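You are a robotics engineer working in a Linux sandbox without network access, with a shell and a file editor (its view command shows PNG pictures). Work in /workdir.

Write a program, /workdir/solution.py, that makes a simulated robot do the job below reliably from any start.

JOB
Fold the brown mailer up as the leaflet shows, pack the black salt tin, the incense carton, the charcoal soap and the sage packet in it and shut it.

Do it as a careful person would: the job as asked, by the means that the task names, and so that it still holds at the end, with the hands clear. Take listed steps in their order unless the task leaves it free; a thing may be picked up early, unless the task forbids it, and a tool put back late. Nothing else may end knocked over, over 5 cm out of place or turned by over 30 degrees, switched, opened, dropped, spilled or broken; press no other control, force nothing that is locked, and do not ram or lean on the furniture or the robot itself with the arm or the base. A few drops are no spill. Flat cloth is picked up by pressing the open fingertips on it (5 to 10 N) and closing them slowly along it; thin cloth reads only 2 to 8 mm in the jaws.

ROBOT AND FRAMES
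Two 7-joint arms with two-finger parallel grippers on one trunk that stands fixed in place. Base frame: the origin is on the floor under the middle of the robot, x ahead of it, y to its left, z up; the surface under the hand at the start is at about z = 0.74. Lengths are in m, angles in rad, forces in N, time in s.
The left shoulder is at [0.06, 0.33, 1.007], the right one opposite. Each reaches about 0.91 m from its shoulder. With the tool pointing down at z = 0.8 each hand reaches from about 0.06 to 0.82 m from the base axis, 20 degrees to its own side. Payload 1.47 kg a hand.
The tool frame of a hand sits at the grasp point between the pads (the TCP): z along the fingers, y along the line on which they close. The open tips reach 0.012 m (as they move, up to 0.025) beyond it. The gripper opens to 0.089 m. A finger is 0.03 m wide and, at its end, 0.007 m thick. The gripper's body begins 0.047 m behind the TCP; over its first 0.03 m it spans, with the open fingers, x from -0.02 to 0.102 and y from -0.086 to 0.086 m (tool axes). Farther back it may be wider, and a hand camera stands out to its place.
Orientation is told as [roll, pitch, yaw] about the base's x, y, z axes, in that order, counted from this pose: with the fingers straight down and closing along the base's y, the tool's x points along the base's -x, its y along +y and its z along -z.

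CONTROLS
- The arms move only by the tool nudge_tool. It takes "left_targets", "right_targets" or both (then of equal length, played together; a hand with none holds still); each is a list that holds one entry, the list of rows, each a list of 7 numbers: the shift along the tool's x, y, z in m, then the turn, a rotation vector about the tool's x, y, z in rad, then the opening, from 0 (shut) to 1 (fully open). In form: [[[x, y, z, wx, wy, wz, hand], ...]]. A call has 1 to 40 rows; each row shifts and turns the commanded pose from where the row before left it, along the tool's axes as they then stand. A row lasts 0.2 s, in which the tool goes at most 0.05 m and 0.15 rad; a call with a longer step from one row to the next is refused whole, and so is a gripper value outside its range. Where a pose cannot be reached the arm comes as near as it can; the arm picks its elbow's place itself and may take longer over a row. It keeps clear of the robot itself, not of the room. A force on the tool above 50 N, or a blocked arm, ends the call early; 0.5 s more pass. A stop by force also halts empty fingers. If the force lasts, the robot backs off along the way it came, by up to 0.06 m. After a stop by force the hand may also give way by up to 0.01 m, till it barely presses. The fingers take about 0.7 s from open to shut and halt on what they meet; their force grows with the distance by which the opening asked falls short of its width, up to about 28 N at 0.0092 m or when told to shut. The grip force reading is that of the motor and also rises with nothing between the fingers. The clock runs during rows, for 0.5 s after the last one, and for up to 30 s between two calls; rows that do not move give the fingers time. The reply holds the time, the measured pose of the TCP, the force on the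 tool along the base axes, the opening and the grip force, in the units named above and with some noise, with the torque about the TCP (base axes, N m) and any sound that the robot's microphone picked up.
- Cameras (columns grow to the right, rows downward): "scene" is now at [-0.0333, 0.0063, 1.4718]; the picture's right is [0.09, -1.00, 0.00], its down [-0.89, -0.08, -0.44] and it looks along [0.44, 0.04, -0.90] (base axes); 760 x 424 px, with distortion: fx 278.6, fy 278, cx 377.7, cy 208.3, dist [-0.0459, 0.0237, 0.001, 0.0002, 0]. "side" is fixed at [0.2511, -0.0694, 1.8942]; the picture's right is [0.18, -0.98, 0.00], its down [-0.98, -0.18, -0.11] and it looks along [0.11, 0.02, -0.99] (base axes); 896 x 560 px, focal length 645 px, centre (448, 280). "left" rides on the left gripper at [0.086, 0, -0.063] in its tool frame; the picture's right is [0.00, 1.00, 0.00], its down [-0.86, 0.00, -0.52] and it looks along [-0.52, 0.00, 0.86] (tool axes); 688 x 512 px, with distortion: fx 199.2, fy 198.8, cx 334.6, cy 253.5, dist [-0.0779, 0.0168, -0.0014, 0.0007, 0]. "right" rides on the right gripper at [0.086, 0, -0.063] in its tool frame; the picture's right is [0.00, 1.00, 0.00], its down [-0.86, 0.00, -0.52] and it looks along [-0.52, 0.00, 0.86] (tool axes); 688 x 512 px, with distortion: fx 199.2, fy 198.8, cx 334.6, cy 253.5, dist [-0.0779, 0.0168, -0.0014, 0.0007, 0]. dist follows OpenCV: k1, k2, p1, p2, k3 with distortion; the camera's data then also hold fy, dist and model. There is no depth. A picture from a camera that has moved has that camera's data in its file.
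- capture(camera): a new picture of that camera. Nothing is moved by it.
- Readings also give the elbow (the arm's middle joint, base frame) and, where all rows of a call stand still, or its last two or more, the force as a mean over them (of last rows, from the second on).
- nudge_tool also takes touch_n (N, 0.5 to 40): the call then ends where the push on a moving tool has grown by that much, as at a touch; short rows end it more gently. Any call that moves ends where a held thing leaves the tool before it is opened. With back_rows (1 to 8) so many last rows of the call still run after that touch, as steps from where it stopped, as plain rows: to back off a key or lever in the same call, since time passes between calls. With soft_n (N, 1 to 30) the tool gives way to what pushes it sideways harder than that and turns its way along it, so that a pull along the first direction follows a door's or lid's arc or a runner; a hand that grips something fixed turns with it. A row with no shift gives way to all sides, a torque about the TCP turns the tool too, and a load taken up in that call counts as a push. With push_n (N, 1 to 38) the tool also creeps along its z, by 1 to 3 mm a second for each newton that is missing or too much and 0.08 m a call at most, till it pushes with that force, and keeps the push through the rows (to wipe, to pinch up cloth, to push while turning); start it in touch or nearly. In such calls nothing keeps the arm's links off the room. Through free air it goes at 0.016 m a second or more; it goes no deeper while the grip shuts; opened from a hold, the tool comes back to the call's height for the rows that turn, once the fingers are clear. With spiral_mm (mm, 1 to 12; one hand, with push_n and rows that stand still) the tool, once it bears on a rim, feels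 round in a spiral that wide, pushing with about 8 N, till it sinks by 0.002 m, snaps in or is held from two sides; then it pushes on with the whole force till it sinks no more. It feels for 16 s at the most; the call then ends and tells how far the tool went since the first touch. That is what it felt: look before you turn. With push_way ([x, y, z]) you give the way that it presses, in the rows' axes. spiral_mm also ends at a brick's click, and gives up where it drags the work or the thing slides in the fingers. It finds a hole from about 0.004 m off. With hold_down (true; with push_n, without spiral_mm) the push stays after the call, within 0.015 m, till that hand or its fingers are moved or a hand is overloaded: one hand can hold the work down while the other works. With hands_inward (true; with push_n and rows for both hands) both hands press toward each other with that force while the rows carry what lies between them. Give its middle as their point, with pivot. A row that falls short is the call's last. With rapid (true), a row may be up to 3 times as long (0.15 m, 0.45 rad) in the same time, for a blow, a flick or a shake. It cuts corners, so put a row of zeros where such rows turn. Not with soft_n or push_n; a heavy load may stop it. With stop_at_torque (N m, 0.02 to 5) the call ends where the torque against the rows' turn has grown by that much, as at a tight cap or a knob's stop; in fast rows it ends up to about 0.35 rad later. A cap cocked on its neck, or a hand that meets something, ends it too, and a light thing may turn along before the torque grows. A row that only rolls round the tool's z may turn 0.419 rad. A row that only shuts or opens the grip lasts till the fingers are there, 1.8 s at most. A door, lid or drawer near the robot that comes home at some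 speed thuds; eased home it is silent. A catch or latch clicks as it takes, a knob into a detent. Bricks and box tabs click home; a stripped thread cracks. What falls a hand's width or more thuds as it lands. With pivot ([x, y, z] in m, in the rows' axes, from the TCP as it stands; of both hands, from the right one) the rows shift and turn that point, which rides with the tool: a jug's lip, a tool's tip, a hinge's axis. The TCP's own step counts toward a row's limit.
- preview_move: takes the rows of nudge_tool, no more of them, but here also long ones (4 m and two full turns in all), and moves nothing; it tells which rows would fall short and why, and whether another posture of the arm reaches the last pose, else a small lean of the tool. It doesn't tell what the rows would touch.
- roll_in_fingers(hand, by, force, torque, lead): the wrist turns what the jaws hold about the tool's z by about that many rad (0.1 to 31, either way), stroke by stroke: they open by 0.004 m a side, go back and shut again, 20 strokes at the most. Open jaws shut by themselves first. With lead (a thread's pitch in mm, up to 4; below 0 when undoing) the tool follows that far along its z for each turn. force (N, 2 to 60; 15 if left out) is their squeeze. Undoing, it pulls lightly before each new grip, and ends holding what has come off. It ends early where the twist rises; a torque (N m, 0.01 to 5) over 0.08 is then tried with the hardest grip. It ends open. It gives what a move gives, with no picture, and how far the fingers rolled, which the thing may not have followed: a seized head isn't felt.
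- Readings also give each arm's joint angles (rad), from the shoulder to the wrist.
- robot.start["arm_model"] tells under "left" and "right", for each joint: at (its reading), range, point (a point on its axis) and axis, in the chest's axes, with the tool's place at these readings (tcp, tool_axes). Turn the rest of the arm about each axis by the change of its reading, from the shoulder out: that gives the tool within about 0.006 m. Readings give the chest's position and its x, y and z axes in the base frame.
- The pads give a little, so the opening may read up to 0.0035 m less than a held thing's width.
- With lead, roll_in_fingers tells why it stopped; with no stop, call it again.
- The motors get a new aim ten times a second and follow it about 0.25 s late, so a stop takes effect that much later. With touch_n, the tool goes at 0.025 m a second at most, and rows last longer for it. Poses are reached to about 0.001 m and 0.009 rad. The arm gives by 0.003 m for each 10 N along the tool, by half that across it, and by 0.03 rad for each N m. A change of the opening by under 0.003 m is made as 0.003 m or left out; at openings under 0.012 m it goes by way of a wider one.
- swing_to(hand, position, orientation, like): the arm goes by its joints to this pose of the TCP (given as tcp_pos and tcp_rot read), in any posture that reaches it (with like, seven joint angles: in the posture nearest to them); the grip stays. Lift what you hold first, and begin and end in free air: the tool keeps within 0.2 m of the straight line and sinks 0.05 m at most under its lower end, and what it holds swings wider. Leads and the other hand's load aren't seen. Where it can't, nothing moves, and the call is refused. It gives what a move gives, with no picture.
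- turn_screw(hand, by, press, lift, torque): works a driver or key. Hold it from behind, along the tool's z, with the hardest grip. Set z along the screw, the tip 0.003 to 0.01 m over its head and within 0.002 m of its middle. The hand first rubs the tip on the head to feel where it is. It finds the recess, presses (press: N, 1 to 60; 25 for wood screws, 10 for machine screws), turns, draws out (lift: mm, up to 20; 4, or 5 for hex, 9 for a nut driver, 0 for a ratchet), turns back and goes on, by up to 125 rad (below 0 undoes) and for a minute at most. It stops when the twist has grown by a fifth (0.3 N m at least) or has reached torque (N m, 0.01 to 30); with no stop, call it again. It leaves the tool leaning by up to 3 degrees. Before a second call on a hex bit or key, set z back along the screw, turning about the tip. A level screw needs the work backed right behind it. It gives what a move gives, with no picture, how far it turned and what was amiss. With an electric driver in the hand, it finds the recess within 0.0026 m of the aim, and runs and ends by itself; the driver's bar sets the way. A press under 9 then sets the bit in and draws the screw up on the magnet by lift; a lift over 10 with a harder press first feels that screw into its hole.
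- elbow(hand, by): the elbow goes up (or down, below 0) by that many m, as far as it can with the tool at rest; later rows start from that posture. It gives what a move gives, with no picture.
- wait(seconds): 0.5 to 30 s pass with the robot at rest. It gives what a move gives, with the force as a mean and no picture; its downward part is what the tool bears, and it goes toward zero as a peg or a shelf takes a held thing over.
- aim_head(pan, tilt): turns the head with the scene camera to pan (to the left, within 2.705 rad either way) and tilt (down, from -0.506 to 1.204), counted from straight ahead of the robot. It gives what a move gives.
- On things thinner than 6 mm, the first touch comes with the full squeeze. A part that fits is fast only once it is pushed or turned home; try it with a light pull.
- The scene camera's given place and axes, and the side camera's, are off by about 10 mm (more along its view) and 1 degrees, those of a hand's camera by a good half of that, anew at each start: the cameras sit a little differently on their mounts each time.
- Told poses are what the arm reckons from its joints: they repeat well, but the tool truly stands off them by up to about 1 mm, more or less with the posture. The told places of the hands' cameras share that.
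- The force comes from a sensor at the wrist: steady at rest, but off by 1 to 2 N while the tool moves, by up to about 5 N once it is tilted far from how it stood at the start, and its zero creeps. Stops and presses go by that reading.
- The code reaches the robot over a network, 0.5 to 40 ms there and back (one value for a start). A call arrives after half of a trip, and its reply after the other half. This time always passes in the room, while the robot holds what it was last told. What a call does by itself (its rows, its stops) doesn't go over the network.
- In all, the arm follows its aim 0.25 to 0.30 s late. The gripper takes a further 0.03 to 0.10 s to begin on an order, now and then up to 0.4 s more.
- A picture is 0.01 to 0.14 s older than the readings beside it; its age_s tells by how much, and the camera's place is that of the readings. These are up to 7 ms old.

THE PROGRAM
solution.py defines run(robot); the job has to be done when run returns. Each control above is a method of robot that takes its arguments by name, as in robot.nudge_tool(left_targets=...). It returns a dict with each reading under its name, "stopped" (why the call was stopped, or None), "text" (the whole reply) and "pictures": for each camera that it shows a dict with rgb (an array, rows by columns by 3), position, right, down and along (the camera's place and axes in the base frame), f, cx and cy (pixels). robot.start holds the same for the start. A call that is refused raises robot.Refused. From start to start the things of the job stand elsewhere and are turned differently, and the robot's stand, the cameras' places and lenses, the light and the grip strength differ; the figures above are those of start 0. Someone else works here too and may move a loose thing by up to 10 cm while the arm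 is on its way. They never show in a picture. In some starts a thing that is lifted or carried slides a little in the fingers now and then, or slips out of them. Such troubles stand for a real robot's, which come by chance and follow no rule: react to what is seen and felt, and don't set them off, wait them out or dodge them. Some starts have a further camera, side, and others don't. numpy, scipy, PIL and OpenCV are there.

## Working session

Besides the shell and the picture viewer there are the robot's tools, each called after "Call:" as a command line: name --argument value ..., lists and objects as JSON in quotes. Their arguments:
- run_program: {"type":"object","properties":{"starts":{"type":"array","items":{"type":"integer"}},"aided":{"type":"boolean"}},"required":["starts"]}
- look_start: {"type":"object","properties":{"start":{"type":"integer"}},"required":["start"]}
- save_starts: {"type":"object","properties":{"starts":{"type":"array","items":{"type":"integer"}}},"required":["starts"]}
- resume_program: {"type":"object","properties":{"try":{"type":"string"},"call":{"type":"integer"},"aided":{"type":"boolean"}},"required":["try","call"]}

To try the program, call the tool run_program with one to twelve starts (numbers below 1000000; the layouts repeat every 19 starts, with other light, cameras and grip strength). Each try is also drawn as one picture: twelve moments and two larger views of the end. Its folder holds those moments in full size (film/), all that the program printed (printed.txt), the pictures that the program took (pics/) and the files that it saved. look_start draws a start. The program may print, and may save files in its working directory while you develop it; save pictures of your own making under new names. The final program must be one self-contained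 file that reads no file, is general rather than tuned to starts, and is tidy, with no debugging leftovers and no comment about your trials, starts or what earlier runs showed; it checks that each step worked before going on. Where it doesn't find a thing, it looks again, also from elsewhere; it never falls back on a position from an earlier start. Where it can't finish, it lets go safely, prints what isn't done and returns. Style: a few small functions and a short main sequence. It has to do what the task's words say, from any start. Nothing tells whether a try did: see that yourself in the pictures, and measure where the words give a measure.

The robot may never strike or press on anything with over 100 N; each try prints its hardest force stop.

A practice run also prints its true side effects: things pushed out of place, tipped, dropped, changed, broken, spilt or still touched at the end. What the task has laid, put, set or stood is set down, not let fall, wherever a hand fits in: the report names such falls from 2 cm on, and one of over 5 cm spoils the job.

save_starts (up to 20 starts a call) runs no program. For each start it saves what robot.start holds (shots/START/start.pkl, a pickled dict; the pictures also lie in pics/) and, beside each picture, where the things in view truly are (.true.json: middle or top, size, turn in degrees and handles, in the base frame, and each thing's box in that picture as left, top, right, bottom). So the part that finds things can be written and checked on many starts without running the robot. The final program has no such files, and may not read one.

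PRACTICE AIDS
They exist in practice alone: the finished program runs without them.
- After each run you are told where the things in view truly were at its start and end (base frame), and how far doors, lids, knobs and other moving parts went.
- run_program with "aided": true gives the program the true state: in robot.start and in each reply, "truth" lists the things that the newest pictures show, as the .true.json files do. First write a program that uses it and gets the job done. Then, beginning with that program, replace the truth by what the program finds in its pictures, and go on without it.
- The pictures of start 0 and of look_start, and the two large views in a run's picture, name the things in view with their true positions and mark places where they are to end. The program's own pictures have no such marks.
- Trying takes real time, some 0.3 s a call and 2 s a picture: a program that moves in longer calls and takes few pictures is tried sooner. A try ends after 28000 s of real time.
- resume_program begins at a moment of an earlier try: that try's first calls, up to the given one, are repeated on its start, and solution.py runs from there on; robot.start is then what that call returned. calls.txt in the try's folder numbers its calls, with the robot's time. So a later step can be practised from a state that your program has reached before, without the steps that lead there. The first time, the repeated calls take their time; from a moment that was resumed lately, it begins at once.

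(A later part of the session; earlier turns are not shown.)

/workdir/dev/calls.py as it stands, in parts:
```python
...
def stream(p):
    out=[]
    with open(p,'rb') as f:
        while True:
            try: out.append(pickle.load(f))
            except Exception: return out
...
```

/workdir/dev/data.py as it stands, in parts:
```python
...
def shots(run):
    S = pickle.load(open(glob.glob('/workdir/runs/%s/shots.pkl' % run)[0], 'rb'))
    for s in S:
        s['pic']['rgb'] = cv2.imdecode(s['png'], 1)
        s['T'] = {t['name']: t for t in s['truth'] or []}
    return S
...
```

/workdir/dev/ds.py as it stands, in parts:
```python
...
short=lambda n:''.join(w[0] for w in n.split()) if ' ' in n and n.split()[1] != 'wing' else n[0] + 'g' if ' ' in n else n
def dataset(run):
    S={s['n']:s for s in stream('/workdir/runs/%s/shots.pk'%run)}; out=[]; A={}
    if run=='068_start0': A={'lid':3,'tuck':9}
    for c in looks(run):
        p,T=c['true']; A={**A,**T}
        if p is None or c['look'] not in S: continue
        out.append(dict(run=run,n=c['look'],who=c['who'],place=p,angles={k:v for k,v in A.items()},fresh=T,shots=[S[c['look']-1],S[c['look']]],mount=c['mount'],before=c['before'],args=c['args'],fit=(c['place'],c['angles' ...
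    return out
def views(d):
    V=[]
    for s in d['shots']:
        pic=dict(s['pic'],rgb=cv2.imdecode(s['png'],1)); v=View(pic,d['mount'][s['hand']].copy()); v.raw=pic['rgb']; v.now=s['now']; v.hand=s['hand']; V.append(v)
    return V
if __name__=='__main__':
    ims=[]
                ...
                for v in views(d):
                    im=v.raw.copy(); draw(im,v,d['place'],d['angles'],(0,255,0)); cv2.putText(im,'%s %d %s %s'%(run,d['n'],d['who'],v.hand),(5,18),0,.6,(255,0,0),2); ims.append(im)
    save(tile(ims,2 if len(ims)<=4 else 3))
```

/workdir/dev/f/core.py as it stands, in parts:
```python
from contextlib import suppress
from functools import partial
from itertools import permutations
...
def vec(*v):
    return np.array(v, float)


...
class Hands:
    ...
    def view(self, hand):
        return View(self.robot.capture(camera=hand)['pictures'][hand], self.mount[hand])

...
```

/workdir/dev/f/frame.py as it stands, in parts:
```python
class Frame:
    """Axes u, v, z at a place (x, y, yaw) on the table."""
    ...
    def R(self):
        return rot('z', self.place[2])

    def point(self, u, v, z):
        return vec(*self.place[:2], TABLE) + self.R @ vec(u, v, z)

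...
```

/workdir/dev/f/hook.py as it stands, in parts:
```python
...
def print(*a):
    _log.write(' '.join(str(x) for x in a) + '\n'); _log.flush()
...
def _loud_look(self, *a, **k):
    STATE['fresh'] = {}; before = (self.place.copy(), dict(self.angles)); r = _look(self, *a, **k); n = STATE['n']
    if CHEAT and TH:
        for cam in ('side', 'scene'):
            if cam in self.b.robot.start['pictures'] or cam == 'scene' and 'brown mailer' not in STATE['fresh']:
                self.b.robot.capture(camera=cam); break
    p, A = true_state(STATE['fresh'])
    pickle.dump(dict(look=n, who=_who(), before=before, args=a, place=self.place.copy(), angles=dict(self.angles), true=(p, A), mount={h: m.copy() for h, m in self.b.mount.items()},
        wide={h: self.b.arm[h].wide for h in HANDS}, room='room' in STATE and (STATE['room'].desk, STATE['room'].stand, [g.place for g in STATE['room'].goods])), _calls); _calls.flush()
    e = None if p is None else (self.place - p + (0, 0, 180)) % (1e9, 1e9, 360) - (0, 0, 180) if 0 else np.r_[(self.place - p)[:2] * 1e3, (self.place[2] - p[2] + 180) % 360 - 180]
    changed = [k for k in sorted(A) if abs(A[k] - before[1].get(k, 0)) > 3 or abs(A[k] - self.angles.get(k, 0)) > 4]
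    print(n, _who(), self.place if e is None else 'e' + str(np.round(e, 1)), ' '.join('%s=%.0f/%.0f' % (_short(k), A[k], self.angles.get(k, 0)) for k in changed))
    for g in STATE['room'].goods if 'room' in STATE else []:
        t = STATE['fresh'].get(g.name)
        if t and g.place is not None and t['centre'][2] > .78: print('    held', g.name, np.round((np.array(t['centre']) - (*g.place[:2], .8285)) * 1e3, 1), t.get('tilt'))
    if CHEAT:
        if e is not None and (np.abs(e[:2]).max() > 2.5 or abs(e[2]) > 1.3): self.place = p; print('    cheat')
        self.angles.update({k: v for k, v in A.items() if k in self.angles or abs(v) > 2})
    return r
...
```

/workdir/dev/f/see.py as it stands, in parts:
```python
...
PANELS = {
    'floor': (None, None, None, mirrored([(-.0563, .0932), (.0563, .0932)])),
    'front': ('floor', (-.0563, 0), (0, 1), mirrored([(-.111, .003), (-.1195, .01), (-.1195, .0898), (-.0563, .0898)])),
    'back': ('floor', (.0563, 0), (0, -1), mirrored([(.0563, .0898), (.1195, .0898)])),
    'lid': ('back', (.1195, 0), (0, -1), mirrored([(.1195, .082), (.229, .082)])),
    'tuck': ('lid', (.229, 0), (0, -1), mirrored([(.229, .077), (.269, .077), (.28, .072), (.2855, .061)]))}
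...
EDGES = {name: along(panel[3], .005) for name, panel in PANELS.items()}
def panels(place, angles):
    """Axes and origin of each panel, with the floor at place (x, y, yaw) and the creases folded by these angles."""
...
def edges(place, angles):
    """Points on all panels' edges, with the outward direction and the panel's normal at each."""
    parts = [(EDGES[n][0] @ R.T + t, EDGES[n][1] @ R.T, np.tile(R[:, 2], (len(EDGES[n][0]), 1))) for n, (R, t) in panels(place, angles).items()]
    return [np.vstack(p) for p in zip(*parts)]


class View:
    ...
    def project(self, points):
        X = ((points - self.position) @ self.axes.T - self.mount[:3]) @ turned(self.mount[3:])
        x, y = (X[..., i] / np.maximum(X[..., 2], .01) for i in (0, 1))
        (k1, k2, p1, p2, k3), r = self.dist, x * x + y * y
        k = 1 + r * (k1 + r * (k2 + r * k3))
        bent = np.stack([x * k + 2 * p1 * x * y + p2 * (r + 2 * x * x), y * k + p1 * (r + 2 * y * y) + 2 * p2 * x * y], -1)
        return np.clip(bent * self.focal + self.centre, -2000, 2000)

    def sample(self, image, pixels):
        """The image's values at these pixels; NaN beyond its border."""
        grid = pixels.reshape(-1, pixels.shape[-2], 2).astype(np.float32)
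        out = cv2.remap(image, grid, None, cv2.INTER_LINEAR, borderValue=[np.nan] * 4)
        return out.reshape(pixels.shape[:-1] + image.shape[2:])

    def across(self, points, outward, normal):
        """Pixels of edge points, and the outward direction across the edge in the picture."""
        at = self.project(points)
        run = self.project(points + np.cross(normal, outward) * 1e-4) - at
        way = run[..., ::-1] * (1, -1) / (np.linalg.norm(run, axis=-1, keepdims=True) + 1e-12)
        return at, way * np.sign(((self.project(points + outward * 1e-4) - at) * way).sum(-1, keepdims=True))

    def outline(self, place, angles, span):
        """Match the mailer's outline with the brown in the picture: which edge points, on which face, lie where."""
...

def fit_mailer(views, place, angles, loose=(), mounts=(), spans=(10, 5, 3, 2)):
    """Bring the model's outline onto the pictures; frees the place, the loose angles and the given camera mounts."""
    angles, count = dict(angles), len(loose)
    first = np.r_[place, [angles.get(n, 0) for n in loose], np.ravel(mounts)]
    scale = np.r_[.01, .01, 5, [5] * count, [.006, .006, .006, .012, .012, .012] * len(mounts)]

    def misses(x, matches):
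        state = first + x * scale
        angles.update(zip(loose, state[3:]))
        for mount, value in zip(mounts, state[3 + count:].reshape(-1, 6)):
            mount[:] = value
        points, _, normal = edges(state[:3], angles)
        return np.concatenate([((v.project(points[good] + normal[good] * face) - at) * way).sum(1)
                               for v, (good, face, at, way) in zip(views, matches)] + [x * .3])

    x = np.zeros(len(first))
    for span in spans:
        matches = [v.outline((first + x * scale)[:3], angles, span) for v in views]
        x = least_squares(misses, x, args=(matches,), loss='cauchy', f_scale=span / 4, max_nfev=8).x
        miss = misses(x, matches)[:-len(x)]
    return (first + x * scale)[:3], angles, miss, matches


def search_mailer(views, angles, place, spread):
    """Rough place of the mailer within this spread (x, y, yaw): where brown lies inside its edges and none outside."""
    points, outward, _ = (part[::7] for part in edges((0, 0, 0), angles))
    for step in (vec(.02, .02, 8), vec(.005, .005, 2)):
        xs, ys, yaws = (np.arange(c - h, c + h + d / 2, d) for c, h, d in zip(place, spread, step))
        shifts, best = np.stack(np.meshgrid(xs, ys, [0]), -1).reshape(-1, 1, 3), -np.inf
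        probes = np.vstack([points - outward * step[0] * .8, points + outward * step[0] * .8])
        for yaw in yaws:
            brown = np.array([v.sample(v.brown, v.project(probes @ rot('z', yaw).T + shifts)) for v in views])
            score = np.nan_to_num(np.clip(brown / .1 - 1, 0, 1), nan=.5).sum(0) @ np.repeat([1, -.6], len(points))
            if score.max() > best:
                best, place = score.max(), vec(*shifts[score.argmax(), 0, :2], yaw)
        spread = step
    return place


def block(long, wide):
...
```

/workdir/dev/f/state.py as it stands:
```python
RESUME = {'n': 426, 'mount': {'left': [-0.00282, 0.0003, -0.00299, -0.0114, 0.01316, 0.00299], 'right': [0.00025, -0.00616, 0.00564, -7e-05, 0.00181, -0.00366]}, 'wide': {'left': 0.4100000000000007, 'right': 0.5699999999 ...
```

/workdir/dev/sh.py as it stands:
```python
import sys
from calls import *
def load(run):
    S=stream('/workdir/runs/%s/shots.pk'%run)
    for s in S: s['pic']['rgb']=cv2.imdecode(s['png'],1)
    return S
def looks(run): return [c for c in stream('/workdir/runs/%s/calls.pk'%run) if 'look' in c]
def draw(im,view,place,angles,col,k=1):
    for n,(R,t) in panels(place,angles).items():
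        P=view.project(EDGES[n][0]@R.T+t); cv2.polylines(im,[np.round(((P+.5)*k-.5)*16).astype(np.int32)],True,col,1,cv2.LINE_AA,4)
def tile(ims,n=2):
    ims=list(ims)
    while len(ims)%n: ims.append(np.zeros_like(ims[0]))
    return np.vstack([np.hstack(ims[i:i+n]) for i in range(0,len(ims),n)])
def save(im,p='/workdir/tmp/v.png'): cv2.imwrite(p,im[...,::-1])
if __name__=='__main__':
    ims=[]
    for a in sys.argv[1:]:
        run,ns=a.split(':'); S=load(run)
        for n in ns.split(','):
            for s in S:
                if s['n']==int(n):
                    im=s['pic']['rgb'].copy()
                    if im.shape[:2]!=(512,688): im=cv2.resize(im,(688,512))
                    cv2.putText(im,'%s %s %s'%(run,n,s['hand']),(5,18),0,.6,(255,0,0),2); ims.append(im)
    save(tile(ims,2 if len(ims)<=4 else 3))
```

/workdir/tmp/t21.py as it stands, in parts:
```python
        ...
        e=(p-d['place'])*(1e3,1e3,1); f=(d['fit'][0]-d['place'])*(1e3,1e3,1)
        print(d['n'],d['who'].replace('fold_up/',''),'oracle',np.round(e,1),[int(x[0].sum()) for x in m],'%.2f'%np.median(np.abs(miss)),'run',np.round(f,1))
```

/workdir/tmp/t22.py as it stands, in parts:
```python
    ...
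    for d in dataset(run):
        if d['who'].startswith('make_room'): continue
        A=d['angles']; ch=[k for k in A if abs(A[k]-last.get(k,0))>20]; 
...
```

```bash
cd /workdir; cat > tmp/t23.py <<'E'
from ds import *
import sys
EXP={'front':(0,15,77,90.5),'back':(0,74,89),'lid':(0,3,66,90),'tuck':(0,9,105,90),'ear':(0,83,90),'wall':(0,47,89.6),'rim':(0,8,91),'lining':(0,17,88.5),'wing':(0,86)}
def snap(A): return {k:min(EXP[k.split()[-1]],key=lambda e:abs(e-v)) for k,v in A.items()}
def loose(A): return [k for k,v in A.items() if v and k.split()[-1] in('front','back','lid','tuck','wall','wing') and not (k.split()[-1] in('front','back','wall') and v>88 and (A.get('left lining',0)>80))]
if __name__=='__main__':
  E={}
  for run in sys.argv[1:]:
    p=None
    for d in dataset(run):
        if d['who'].startswith('make_room') or run[:3]=='050' and d['angles'].get('left lining',0)>40: continue
        V=views(d); A=snap(d['angles']); 
        if p is None: p=d['place']
        p,B,miss,m=fit_mailer(V,p,A,loose(A))
        e=(p-d['place'])*(1e3,1e3,1)
        print(run,d['n'],d['who'].replace('fold_up/',''),np.round(e,1),'%.2f'%np.median(np.abs(miss)),sum(int(x[0].sum()) for x in m),' '.join('%s=%.0f/%.0f'%(short(k),d['angles'][k],B[k]) for k in loose(A) if abs(d['angles'][k]-B[k])>4)) if np.abs(e[:2]).max()>2 or abs(e[2])>1 else 0
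        E.setdefault(run,[]).append(e)
  for r,e in E.items(): print(r,len(e),np.round(np.mean(e,0),1),np.round(np.std(e,0),1))
E
(dev/py tmp/t23.py 068_start0 067_start0 067_start9 050_start9 > tmp/a.txt 2>&1 &  dev/py tmp/t23.py 070_start10 070_start1 050_start1 > tmp/b.txt 2>&1; wait; cat tmp/a.txt tmp/b.txt) | cut -c1-200
```

```text
068_start0 457  [-1.1 -2.4 -0.9] 0.86 489 
068_start0 594 fold_wing [-1.6 -2.1 -0.3] 0.69 482 lg=86/81
068_start0 628 fold_wing [-2.3 -0.8 -0.8] 0.64 495 lg=86/74 rg=85/63
068_start0 664 shut [21.5 -1.  -5.4] 0.83 139 lid=59/70
050_start9 366 side_up [-0.3 -2.4  0.2] 0.28 455 tuck=11/27
050_start9 382 hold_ears [-0.8 10.6 -0.6] 0.50 250 rw=32/4
068_start0 26 [ 0.4 -0.3 -0.4] [4.3 1.  1.1]
067_start0 12 [ 0.4 -0.7 -0.1] [0.6 0.4 0.5]
067_start9 14 [-0.4 -0.5  0.1] [0.3 0.9 0.2]
050_start9 16 [-0.4  0.6 -0.1] [0.4 2.7 0.2]
070_start10 276 back_wall/hold [ 1.   2.2 -0.5] 0.63 265 
070_start10 300 back_ear [ 0.2  2.1 -0.1] 0.32 257 tuck=10/5
070_start10 311 front_ear [ 0.3  2.  -0.2] 0.31 240 lid=4/14 tuck=10/-11
070_start10 444 side_up [-0.3 -4.3 -0. ] 0.43 476 lw=47/42
050_start1 396 hold_ears [ 0.7 -2.3  0.2] 0.35 209 rw=34/57 lw=47/39
070_start10 20 [ 0.4  0.4 -0.2] [0.5 1.5 0.2]
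070_start1 16 [ 0.2 -0.6  0. ] [0.6 0.7 0.2]
050_start1 16 [-0.  -0.5  0. ] [0.4 1.1 0.2]
```

```bash
cd /workdir; cat > tmp/t24.py <<'E'
from ds import *
import sys
exec(open('/workdir/tmp/t23.py').read().split("if __name__")[0])
def fit2(views, place, angles, loose, wa, wp, spans=(10, 5, 3, 2)):
    angles, count = dict(angles), len(loose)
    first = np.r_[place, [angles.get(n, 0) for n in loose]]
    scale = np.r_[.01, .01, 5, [5] * count]; W=np.r_[wp,wp,wp,[wa]*count]
    def misses(x, matches, f):
        state = first + x * scale
        angles.update(zip(loose, state[3:]))
        points, _, normal = edges(state[:3], angles)
        r=np.concatenate([((v.project(points[good] + normal[good] * face) - at) * way).sum(1) for v, (good, face, at, way) in zip(views, matches)])
        return np.r_[np.sign(r)*f*np.sqrt(np.log1p((r/f)**2)), x*W]
    x = np.zeros(len(first))
    for span in spans:
        matches = [v.outline((first + x * scale)[:3], angles, span) for v in views]
        x = least_squares(misses, x, args=(matches,span/4), max_nfev=8).x
        miss = misses(x, matches,span/4)[:-len(x)]
    return (first + x * scale)[:3], angles, miss, matches
W=[(.3,.3),(3,.3),(8,.3),(3,5),(8,5),(8,12)]
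if __name__=='__main__':
  out=[]
  for run in sys.argv[2:]:
    P=None
    for d in dataset(run):
        if d['who'].startswith('make_room') or run[:3]=='050' and d['angles'].get('left lining',0)>40 or d['n']==664: continue
        V=views(d); A=snap(d['angles'])
        if 'hold_ears' in d['who'] or A.get('left lining',0)>80 and A['right wall']<60: A['right wall']=35
        if P is None: P=[d['place']]*len(W)
        P=[fit2(V,p,A,loose(A),*w)[0] for p,w in zip(P,W)]
        out.append((run,d['n'],d['who'],(np.array(P)-d['place'])*(1e3,1e3,1)))
  pickle.dump(out,open(sys.argv[1],'wb'))
E
cat > tmp/t25.py <<'E'
import pickle,numpy as np
np.set_printoptions(suppress=True,precision=1,linewidth=200)
O=sum((pickle.load(open('/workdir/tmp/%s.pk'%k,'rb')) for k in 'ab'),[])
E=np.array([o[3] for o in O]); print('rms',np.round(np.sqrt((E**2).mean(0)),2).T.tolist()); print('max',np.abs(E).max(0).T)
for o in O:
    if np.abs(o[3][:,:2]).max()>2.3: print(o[0],o[1],o[2],o[3][:,0],o[3][:,1])
E
time (dev/py tmp/t24.py /workdir/tmp/a.pk 068_start0 067_start0 067_start9 050_start9 &  dev/py tmp/t24.py /workdir/tmp/b.pk 070_start10 070_start1 050_start1 050_start0; wait); dev/py tmp/t25.py
```

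```text
rms [[0.65, 0.65, 0.68, 0.63, 0.67, 0.7], [1.1, 1.08, 1.01, 1.02, 1.01, 1.13], [0.32, 0.32, 0.32, 0.32, 0.32, 0.32]]
max [[2.3 2.1 2.1 2.1 2.1 2. ]
 [4.4 2.6 2.2 2.3 2.3 2.7]
 [1.  1.  1.  1.  1.  0.9]]
068_start0 628 fold_wing [-2.3 -2.1 -2.1 -2.1 -2.1 -2. ] [-0.7 -0.6 -0.6 -0.8 -0.8 -1. ]
050_start9 366 fold_up/side_up [-0.3 -0.4 -0.7 -0.4 -0.7 -0.6] [-2.4 -2.2 -1.4 -2.  -1.3 -0.7]
070_start10 276 fold_up/back_wall/hold [1.  1.  1.  1.1 1.  1.3] [2.2 2.2 2.2 2.3 2.3 2.7]
070_start10 444 fold_up/side_up [-0.3 -0.1 -0.6 -0.1 -0.6 -0.4] [-4.4 -2.6  0.3 -1.7  0.2  0.1]
050_start0 216 fold_up/back_wall/hold [-0.5 -0.5 -0.4 -0.2 -0.2  1.3] [-0.2 -0.2 -0.1  0.2  0.2  2.6]
050_start0 384 fold_up/side_up [-0.4 -0.5 -1.7 -0.5 -1.5 -1.1] [-0.7 -2.4 -1.1 -1.6 -1.1 -0.9]
real	1m28.473s
user	2m35.282s
sys	0m0.511s
```

```bash
cd /workdir; python3 - <<'E'
p='dev/f/see.py'; s=open(p).read()
a=s.index("def fit_mailer("); e=s.index("def search_mailer(")
s=s[:a]+'''def fit_mailer(views, place, angles, loose=(), mounts=(), spans=(10, 5, 3, 2)):
    """Bring the model's outline onto the pictures, freeing the place, the loose angles and the given camera mounts.

    Returns how many points of the outline fit, the place and the angles."""
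    angles, count = dict(angles), len(loose)
    first = np.r_[place, [angles[n] for n in loose], np.ravel(mounts)]
    scale = np.r_[.03, .03, 15, [.8] * count, [.02, .02, .02, .04, .04, .04] * len(mounts)]

    def misses(x, matches, slack):
        state = first + x * scale
        angles.update(zip(loose, state[3:]))
        for mount, value in zip(mounts, state[3 + count:].reshape(-1, 6)):
            mount[:] = value
        points, _, normal = edges(state[:3], angles)
        miss = np.concatenate([((v.project(points[good] + normal[good] * face) - at) * way).sum(1)
                               for v, (good, face, at, way) in zip(views, matches)])
        return np.r_[x, np.sign(miss) * slack * np.sqrt(np.log1p((miss / slack) ** 2))]

    x = np.zeros(len(first))
    for span in spans:
        matches = [v.outline((first + x * scale)[:3], angles, span) for v in views]
        x = least_squares(misses, x, args=(matches, span / 4), max_nfev=10).x
        miss = misses(x, matches, span)[len(x):]
    return (np.abs(miss) < 1).sum(), (first + x * scale)[:3], angles


def crease_angle(views, place, angles, name):
    """The angle of a crease at which the panels that hang on it match the pictures' edges best."""
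    def hanging(top):
        return [top] + [low for n, panel in PANELS.items() if panel[0] == top for low in hanging(n)]

    def score(angle):
        frames = panels(place, {**angles, name: angle})
        return sum(view.panel_score(frames, n) for view in views for n in hanging(name))

    return max(range(-9, 112, 3), key=score)


'''+s[e:]
s=s.replace('''

def fit_mailer(''','''
    @cached_property
    def grain(self):
        """Direction (doubled) and strength of the edges on and round the brown parts of the picture."""
        down, right = np.gradient(self.shade, axis=(0, 1))
        slope, near = right + 1j * down, cv2.dilate((self.brown > .15).astype(np.uint8), np.ones((3, 3)))
        edge = (slope ** 2).sum(-1) / ((np.abs(slope) ** 2).sum(-1) + .1 ** 2) * near
        return np.dstack([edge.real, edge.imag]).astype(np.float32)

    def panel_score(self, frames, name):
        """How well the picture shows those of a panel's free edges that no other panel hides."""
        (R, t), (flat, outward), (hinge, axis) = frames[name], EDGES[name], PANELS[name][1:3]
        points, outward = flat @ R.T + t, outward @ R.T
        seen = np.abs((flat[:, :2] - hinge) @ axis[::-1]) > .012
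        for other, (Q, origin) in frames.items():
            p, eye = (points - origin) @ Q, (self.position - origin) @ Q
            k = p[:, 2:] / (p[:, 2:] - eye[2] + 1e-12)
            seen &= (k[:, 0] < .01) | (k[:, 0] > 1) | ((((p + (eye - p) * k)[:, None] - EDGES[other][0]) * EDGES[other][1]).sum(-1).max(1) > 0)
        at, way = self.across(points, outward, R[:, 2])
        length = np.linalg.norm(self.project(points + np.cross(R[:, 2], outward) * .005) - at, axis=1)
        grain = np.nan_to_num(self.sample(self.grain, at[:, None] + way[:, None] * np.arange(-2, 3)[:, None])) @ (1, 1j)
        return (((grain * (way @ (1, -1j))[:, None] ** 2).real.max(1) - .25) * np.minimum(length, 5))[seen].sum()


def fit_mailer(''')
open(p,'w').write(s)
p='dev/f/core.py'; s=open(p).read()
s=s.replace("from functools import partial","from functools import cached_property, partial")
open(p,'w').write(s)
E
cat > tmp/t26.py <<'E'
from ds import *
import sys,time
exec(open('/workdir/tmp/t23.py').read().split("if __name__")[0])
rng=np.random.default_rng(0)
for run in sys.argv[1:]:
    for d in dataset(run):
        if d['who'].startswith('make_room'): continue
        V=views(d); A=snap(d['angles'])
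        if 'hold_ears' in d['who'] or A.get('left lining',0)>80 and A['right wall']<60: A['right wall']=35
        n0,p0,_=fit_mailer(V,d['place'],A,loose(A))
        a=rng.uniform(0,6.3); q=d['place']+(.06*np.cos(a),.06*np.sin(a),rng.uniform(-15,15)); t=time.time()
        n1,p1,_=fit_mailer(V,q,A,loose(A))
        s=search_mailer(V,A,q,vec(.1,.1,32)); n2,p2,_=fit_mailer(V,s,A,loose(A))
        e=(p2-d['place'])*(1e3,1e3,1)
        print(run[:3],d['n'],d['who'].split('/')[-1],n0,n1,n2,'' if np.abs(e).max()<3 else (np.round((s-d['place'])*(1e3,1e3,1)),np.round(e)), end='; ')
E
time (dev/py tmp/t26.py 068_start0 > tmp/a.txt 2>&1 &  dev/py tmp/t26.py 070_start10 > tmp/b.txt 2>&1; wait; cat tmp/a.txt tmp/b.txt)
```

```text
068 302 hold 94 13 92 ; 068 332 side_up 355 142 355 ; 068 346 hold 243 23 242 ; 068 377 side_up 343 7 342 ; 068 393 hold_ears 220 40 223 ; 068 423  299 32 299 ; 068 457  275 269 278 ; 068 471 pack 278 26 282 ; 068 480 pack 307 73 307 ; 068 496 pack 186 7 186 ; 068 507 pack 233 18 234 ; 068 523 pack 181 5 84 ; 068 532 pack 227 5 227 ; 068 549 pack 202 95 201 ; 068 558 pack 228 19 227 ; 068 572 hold_wall 161 19 163 ; 068 580 fold_wing 234 9 237 ; 068 584 fold_wing 241 34 244 ; 068 594 fold_wing 278 113 282 ; 068 606 hold_wall 272 28 270 ; 068 614 fold_wing 255 17 253 ; 068 618 fold_wing 238 16 238 ; 068 628 fold_wing 340 51 345 ; 068 636 shut 217 219 217 ; 068 653 shut 112 62 111 ; 068 664 shut 325 135 327 ; 070 203 hold 190 8 193 ; 070 220 front_wall 141 10 142 ; 070 232 front_wall 258 39 257 ; 070 245 hold 294 46 293 ; 070 276 hold 189 37 190 ; 070 289 back_wall 247 18 247 ; 070 300 back_ear 222 28 224 ; 070 311 front_ear 198 61 199 ; 070 326 hold 211 77 212 ; 070 337 back_ear 170 169 172 ; 070 348 front_ear 147 48 169 ; 070 366 hold 272 21 272 ; 070 399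 side_up 342 19 341 ; 070 413 hold 226 25 226 ; 070 444 side_up 329 78 326 ; 070 460 hold_ears 279 82 281 ; 070 490 fold_up 261 26 261 ; 070 524 fold_up 329 79 334 ; 070 539 pack 275 113 274 ; 070 547 look_inside 305 47 302 ; 
real	0m19.290s
user	0m34.017s
sys	0m0.227s
```

```bash
cd /workdir; grep -h "#" runs/06[6-9]*/log.txt runs/07*/log.txt | sed 's/^ *#[0-9]* //' | cut -c1-190 | sed 's/[0-9]\+\(\.[0-9]*\)\?/N/g' | sort | uniq -c | sort -rn | head -30; grep -h "held thing" runs/070*/log.txt | head -5; sed -n 500,503p runs/070_start10/calls.txt
```

```text
     19 roll_in: hardest press of base, trunk or arm so far: N N
      6 roll_in/settle: hardest press of base, trunk or arm so far: N N
      4 roll_in: heard: click, click
      4 home/rise: hardest press of base, trunk or arm so far: N N
      4 fold_up/home/rise: stopped in row N (right hand): the held thing left the tool; the commanded pose is now the measured one
      4 fold_up/home/rise: stopped in row N (left hand): the held thing left the tool; the commanded pose is now the measured one
      3 roll_in: stopped in row N (left hand): the arm was blocked (forearm on something outside); the commanded pose is now the measured one
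      3 home: hardest press of base, trunk or arm so far: N N
      3 home/swing: hardest press of base, trunk or arm so far: N N
      3 fold_up/roll_in: stopped in row N (left hand): the held thing left the tool; the commanded pose is now the measured one
      2 roll_in/rise: hardest press of base, trunk or arm so far: N N
      2 roll_in/hold_down/touch: hardest press of base, trunk or arm so far: N N
      2 fold_up/roll_in: heard: click, click
      1 side_up/swing: stopped (left hand): the held thing left the tool; the commanded pose is now the measured one
      1 roll_in: stopped in row N (right hand): the held thing left the tool; the commanded pose is now the measured one
      1 roll_in: stopped in row N (left hand): the held thing left the tool; the commanded pose is now the measured one
      1 roll_in/swing: hardest press of base, trunk or arm so far: N N
      1 make_room/park: stopped in row N (left hand): the held thing left the tool; the commanded pose is now the measured one
      1 make_room/home: stopped in row N (left hand): the arm was blocked (forearm on something outside); the commanded pose is now the measured one
      1 home: stopped in row N (left hand): the arm was blocked (forearm on something outside); the commanded pose is now the measured one
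      1 hold_down/touch: heard: click, click
      1 fold_up/side_up: stopped in row N (right hand): the force on the tool passed its limit at N N (the readings are from after the stop); the commanded pose is now the me
      1 fold_up/side_up: stopped in row N (left hand): the force on the tool passed its limit at N N (the readings are from after the stop); the commanded pose is now the mea
      1 : stopped in row N (left hand): the held thing left the tool; the commanded pose is now the measured one
  #272 fold_up/home/rise: stopped in row 2 (right hand): the held thing left the tool; the commanded pose is now the measured one
  #309 fold_up/home/rise: stopped in row 2 (left hand): the held thing left the tool; the commanded pose is now the measured one
  #428 fold_up/roll_in: stopped in row 3 (left hand): the held thing left the tool; the commanded pose is now the measured one
  #313 fold_up/home/rise: stopped in row 2 (right hand): the held thing left the tool; the commanded pose is now the measured one
  #350 fold_up/home/rise: stopped in row 2 (left hand): the held thing left the tool; the commanded pose is now the measured one
500 763.7 s nudge_tool
501 764.9 s nudge_tool
502 770.0 s nudge_tool
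503 771.7 s nudge_tool
```

```bash
cd /workdir
cat > tmp/t27.py <<'E'
from sh import *
ims=[]
for run,ns in (('070_start10',(538,539,546,547)),('068_start0',(479,507,532,548))):
    S={s['n']:s for s in stream('/workdir/runs/%s/shots.pk'%run)}
    for n in ns:
        if n in S:
            im=cv2.imdecode(S[n]['png'],1); cv2.putText(im,'%s %d %s'%(run,n,S[n]['hand']),(5,18),0,.6,(255,0,0),2); ims.append(cv2.resize(im,None,fx=.7,fy=.7,interpolation=cv2.INTER_AREA))
save(tile(ims,4))
E
dev/py tmp/t27.py
```

```text
(no output)
```

View /workdir/tmp/v.png

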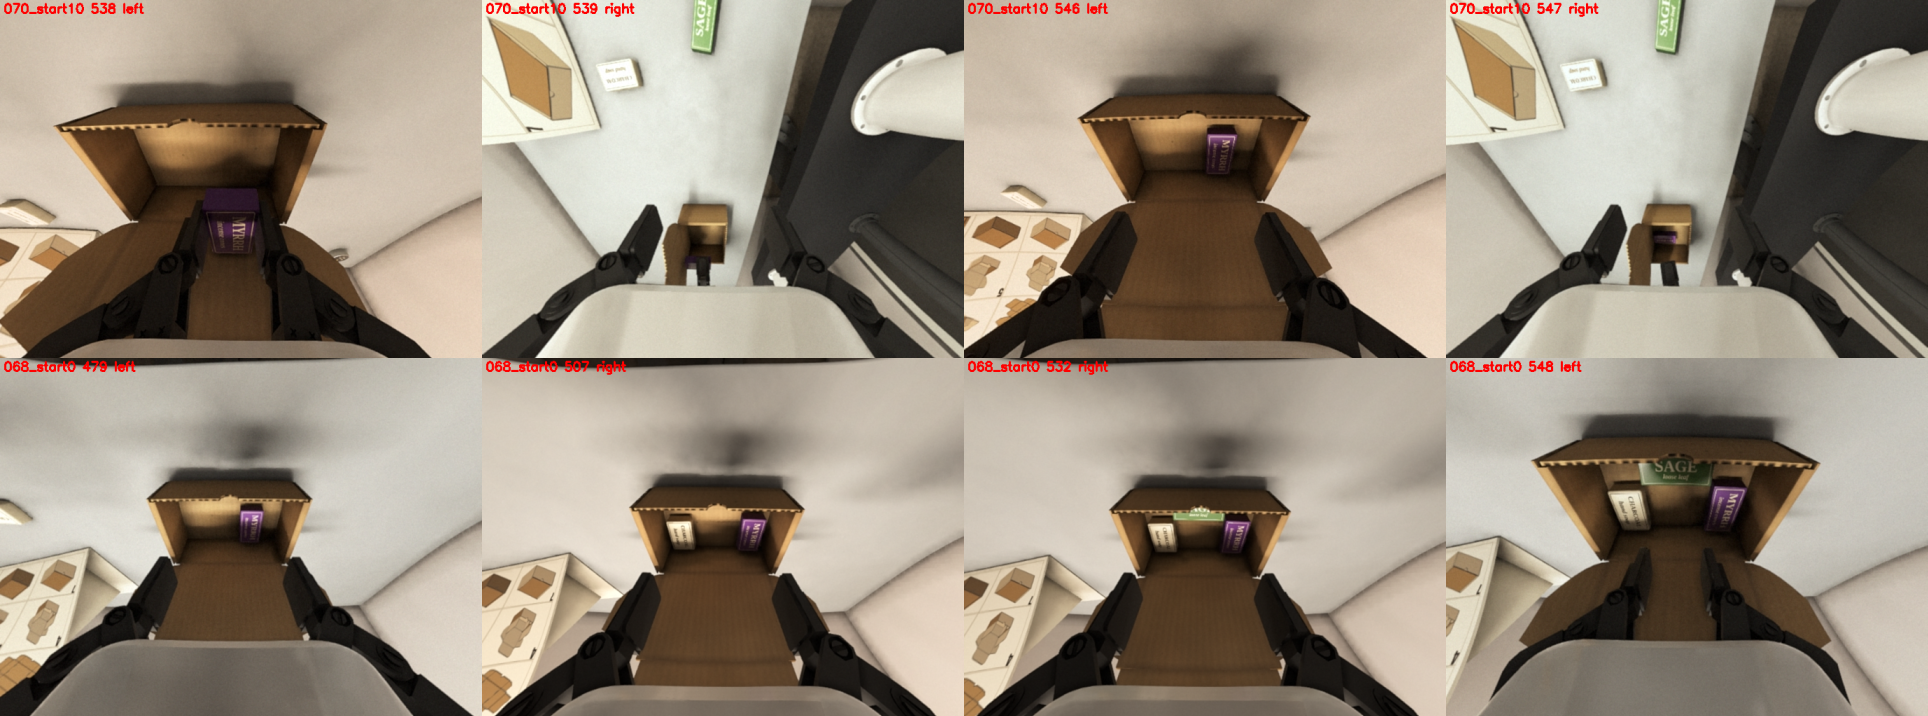

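```bash
cd /workdir; cat > tmp/t28.py <<'E'
from ds import *
ims=[]
for run,ns in (('070_start10',(546,)),('068_start0',(479,507,532,548,557))):
    D={d['n']:d for d in dataset(run)}
    for n in ns:
        d=D.get(n) or D[n+1]; v=views(d)[0 if n not in D else 1]; M=Frame(d['place'])
        grid=np.mgrid[-.04:.05:.002,-.08:.08:.002,.022:1].transpose(1,2,3,0)[:,:,0]@M.R.T+M.point(0,0,0)
        px=v.project(grid); rgb=v.sample(v.rgb,px); br=v.sample(v.brown,px)
        print(run,n,np.percentile(br,(5,25,50,75,95)),(br<.15).sum()*4,(br<.45*np.percentile(br,80)).sum()*4)
        ims.append(cv2.resize(np.vstack([rgb,np.dstack([np.clip(br*500,0,255)]*3),np.dstack([(br<.45*np.percentile(br,80))*255]*3)]).astype(np.uint8),None,fx=3,fy=3))
save(tile(ims,6))
E
dev/py tmp/t28.py
```

```text
070_start10 546 [0.097 0.239 0.288 0.314 0.338] 1952 1792
068_start0 479 [0.037 0.196 0.245 0.272 0.296] 2924 2552
068_start0 507 [0.051 0.151 0.253 0.281 0.32 ] 3592 3120
068_start0 532 [0.049 0.124 0.211 0.27  0.31 ] 4636 3672
068_start0 548 [0.028 0.114 0.176 0.244 0.279] 6012 3536
068_start0 557 [0.03  0.101 0.199 0.25  0.29 ] 5344 4368
```

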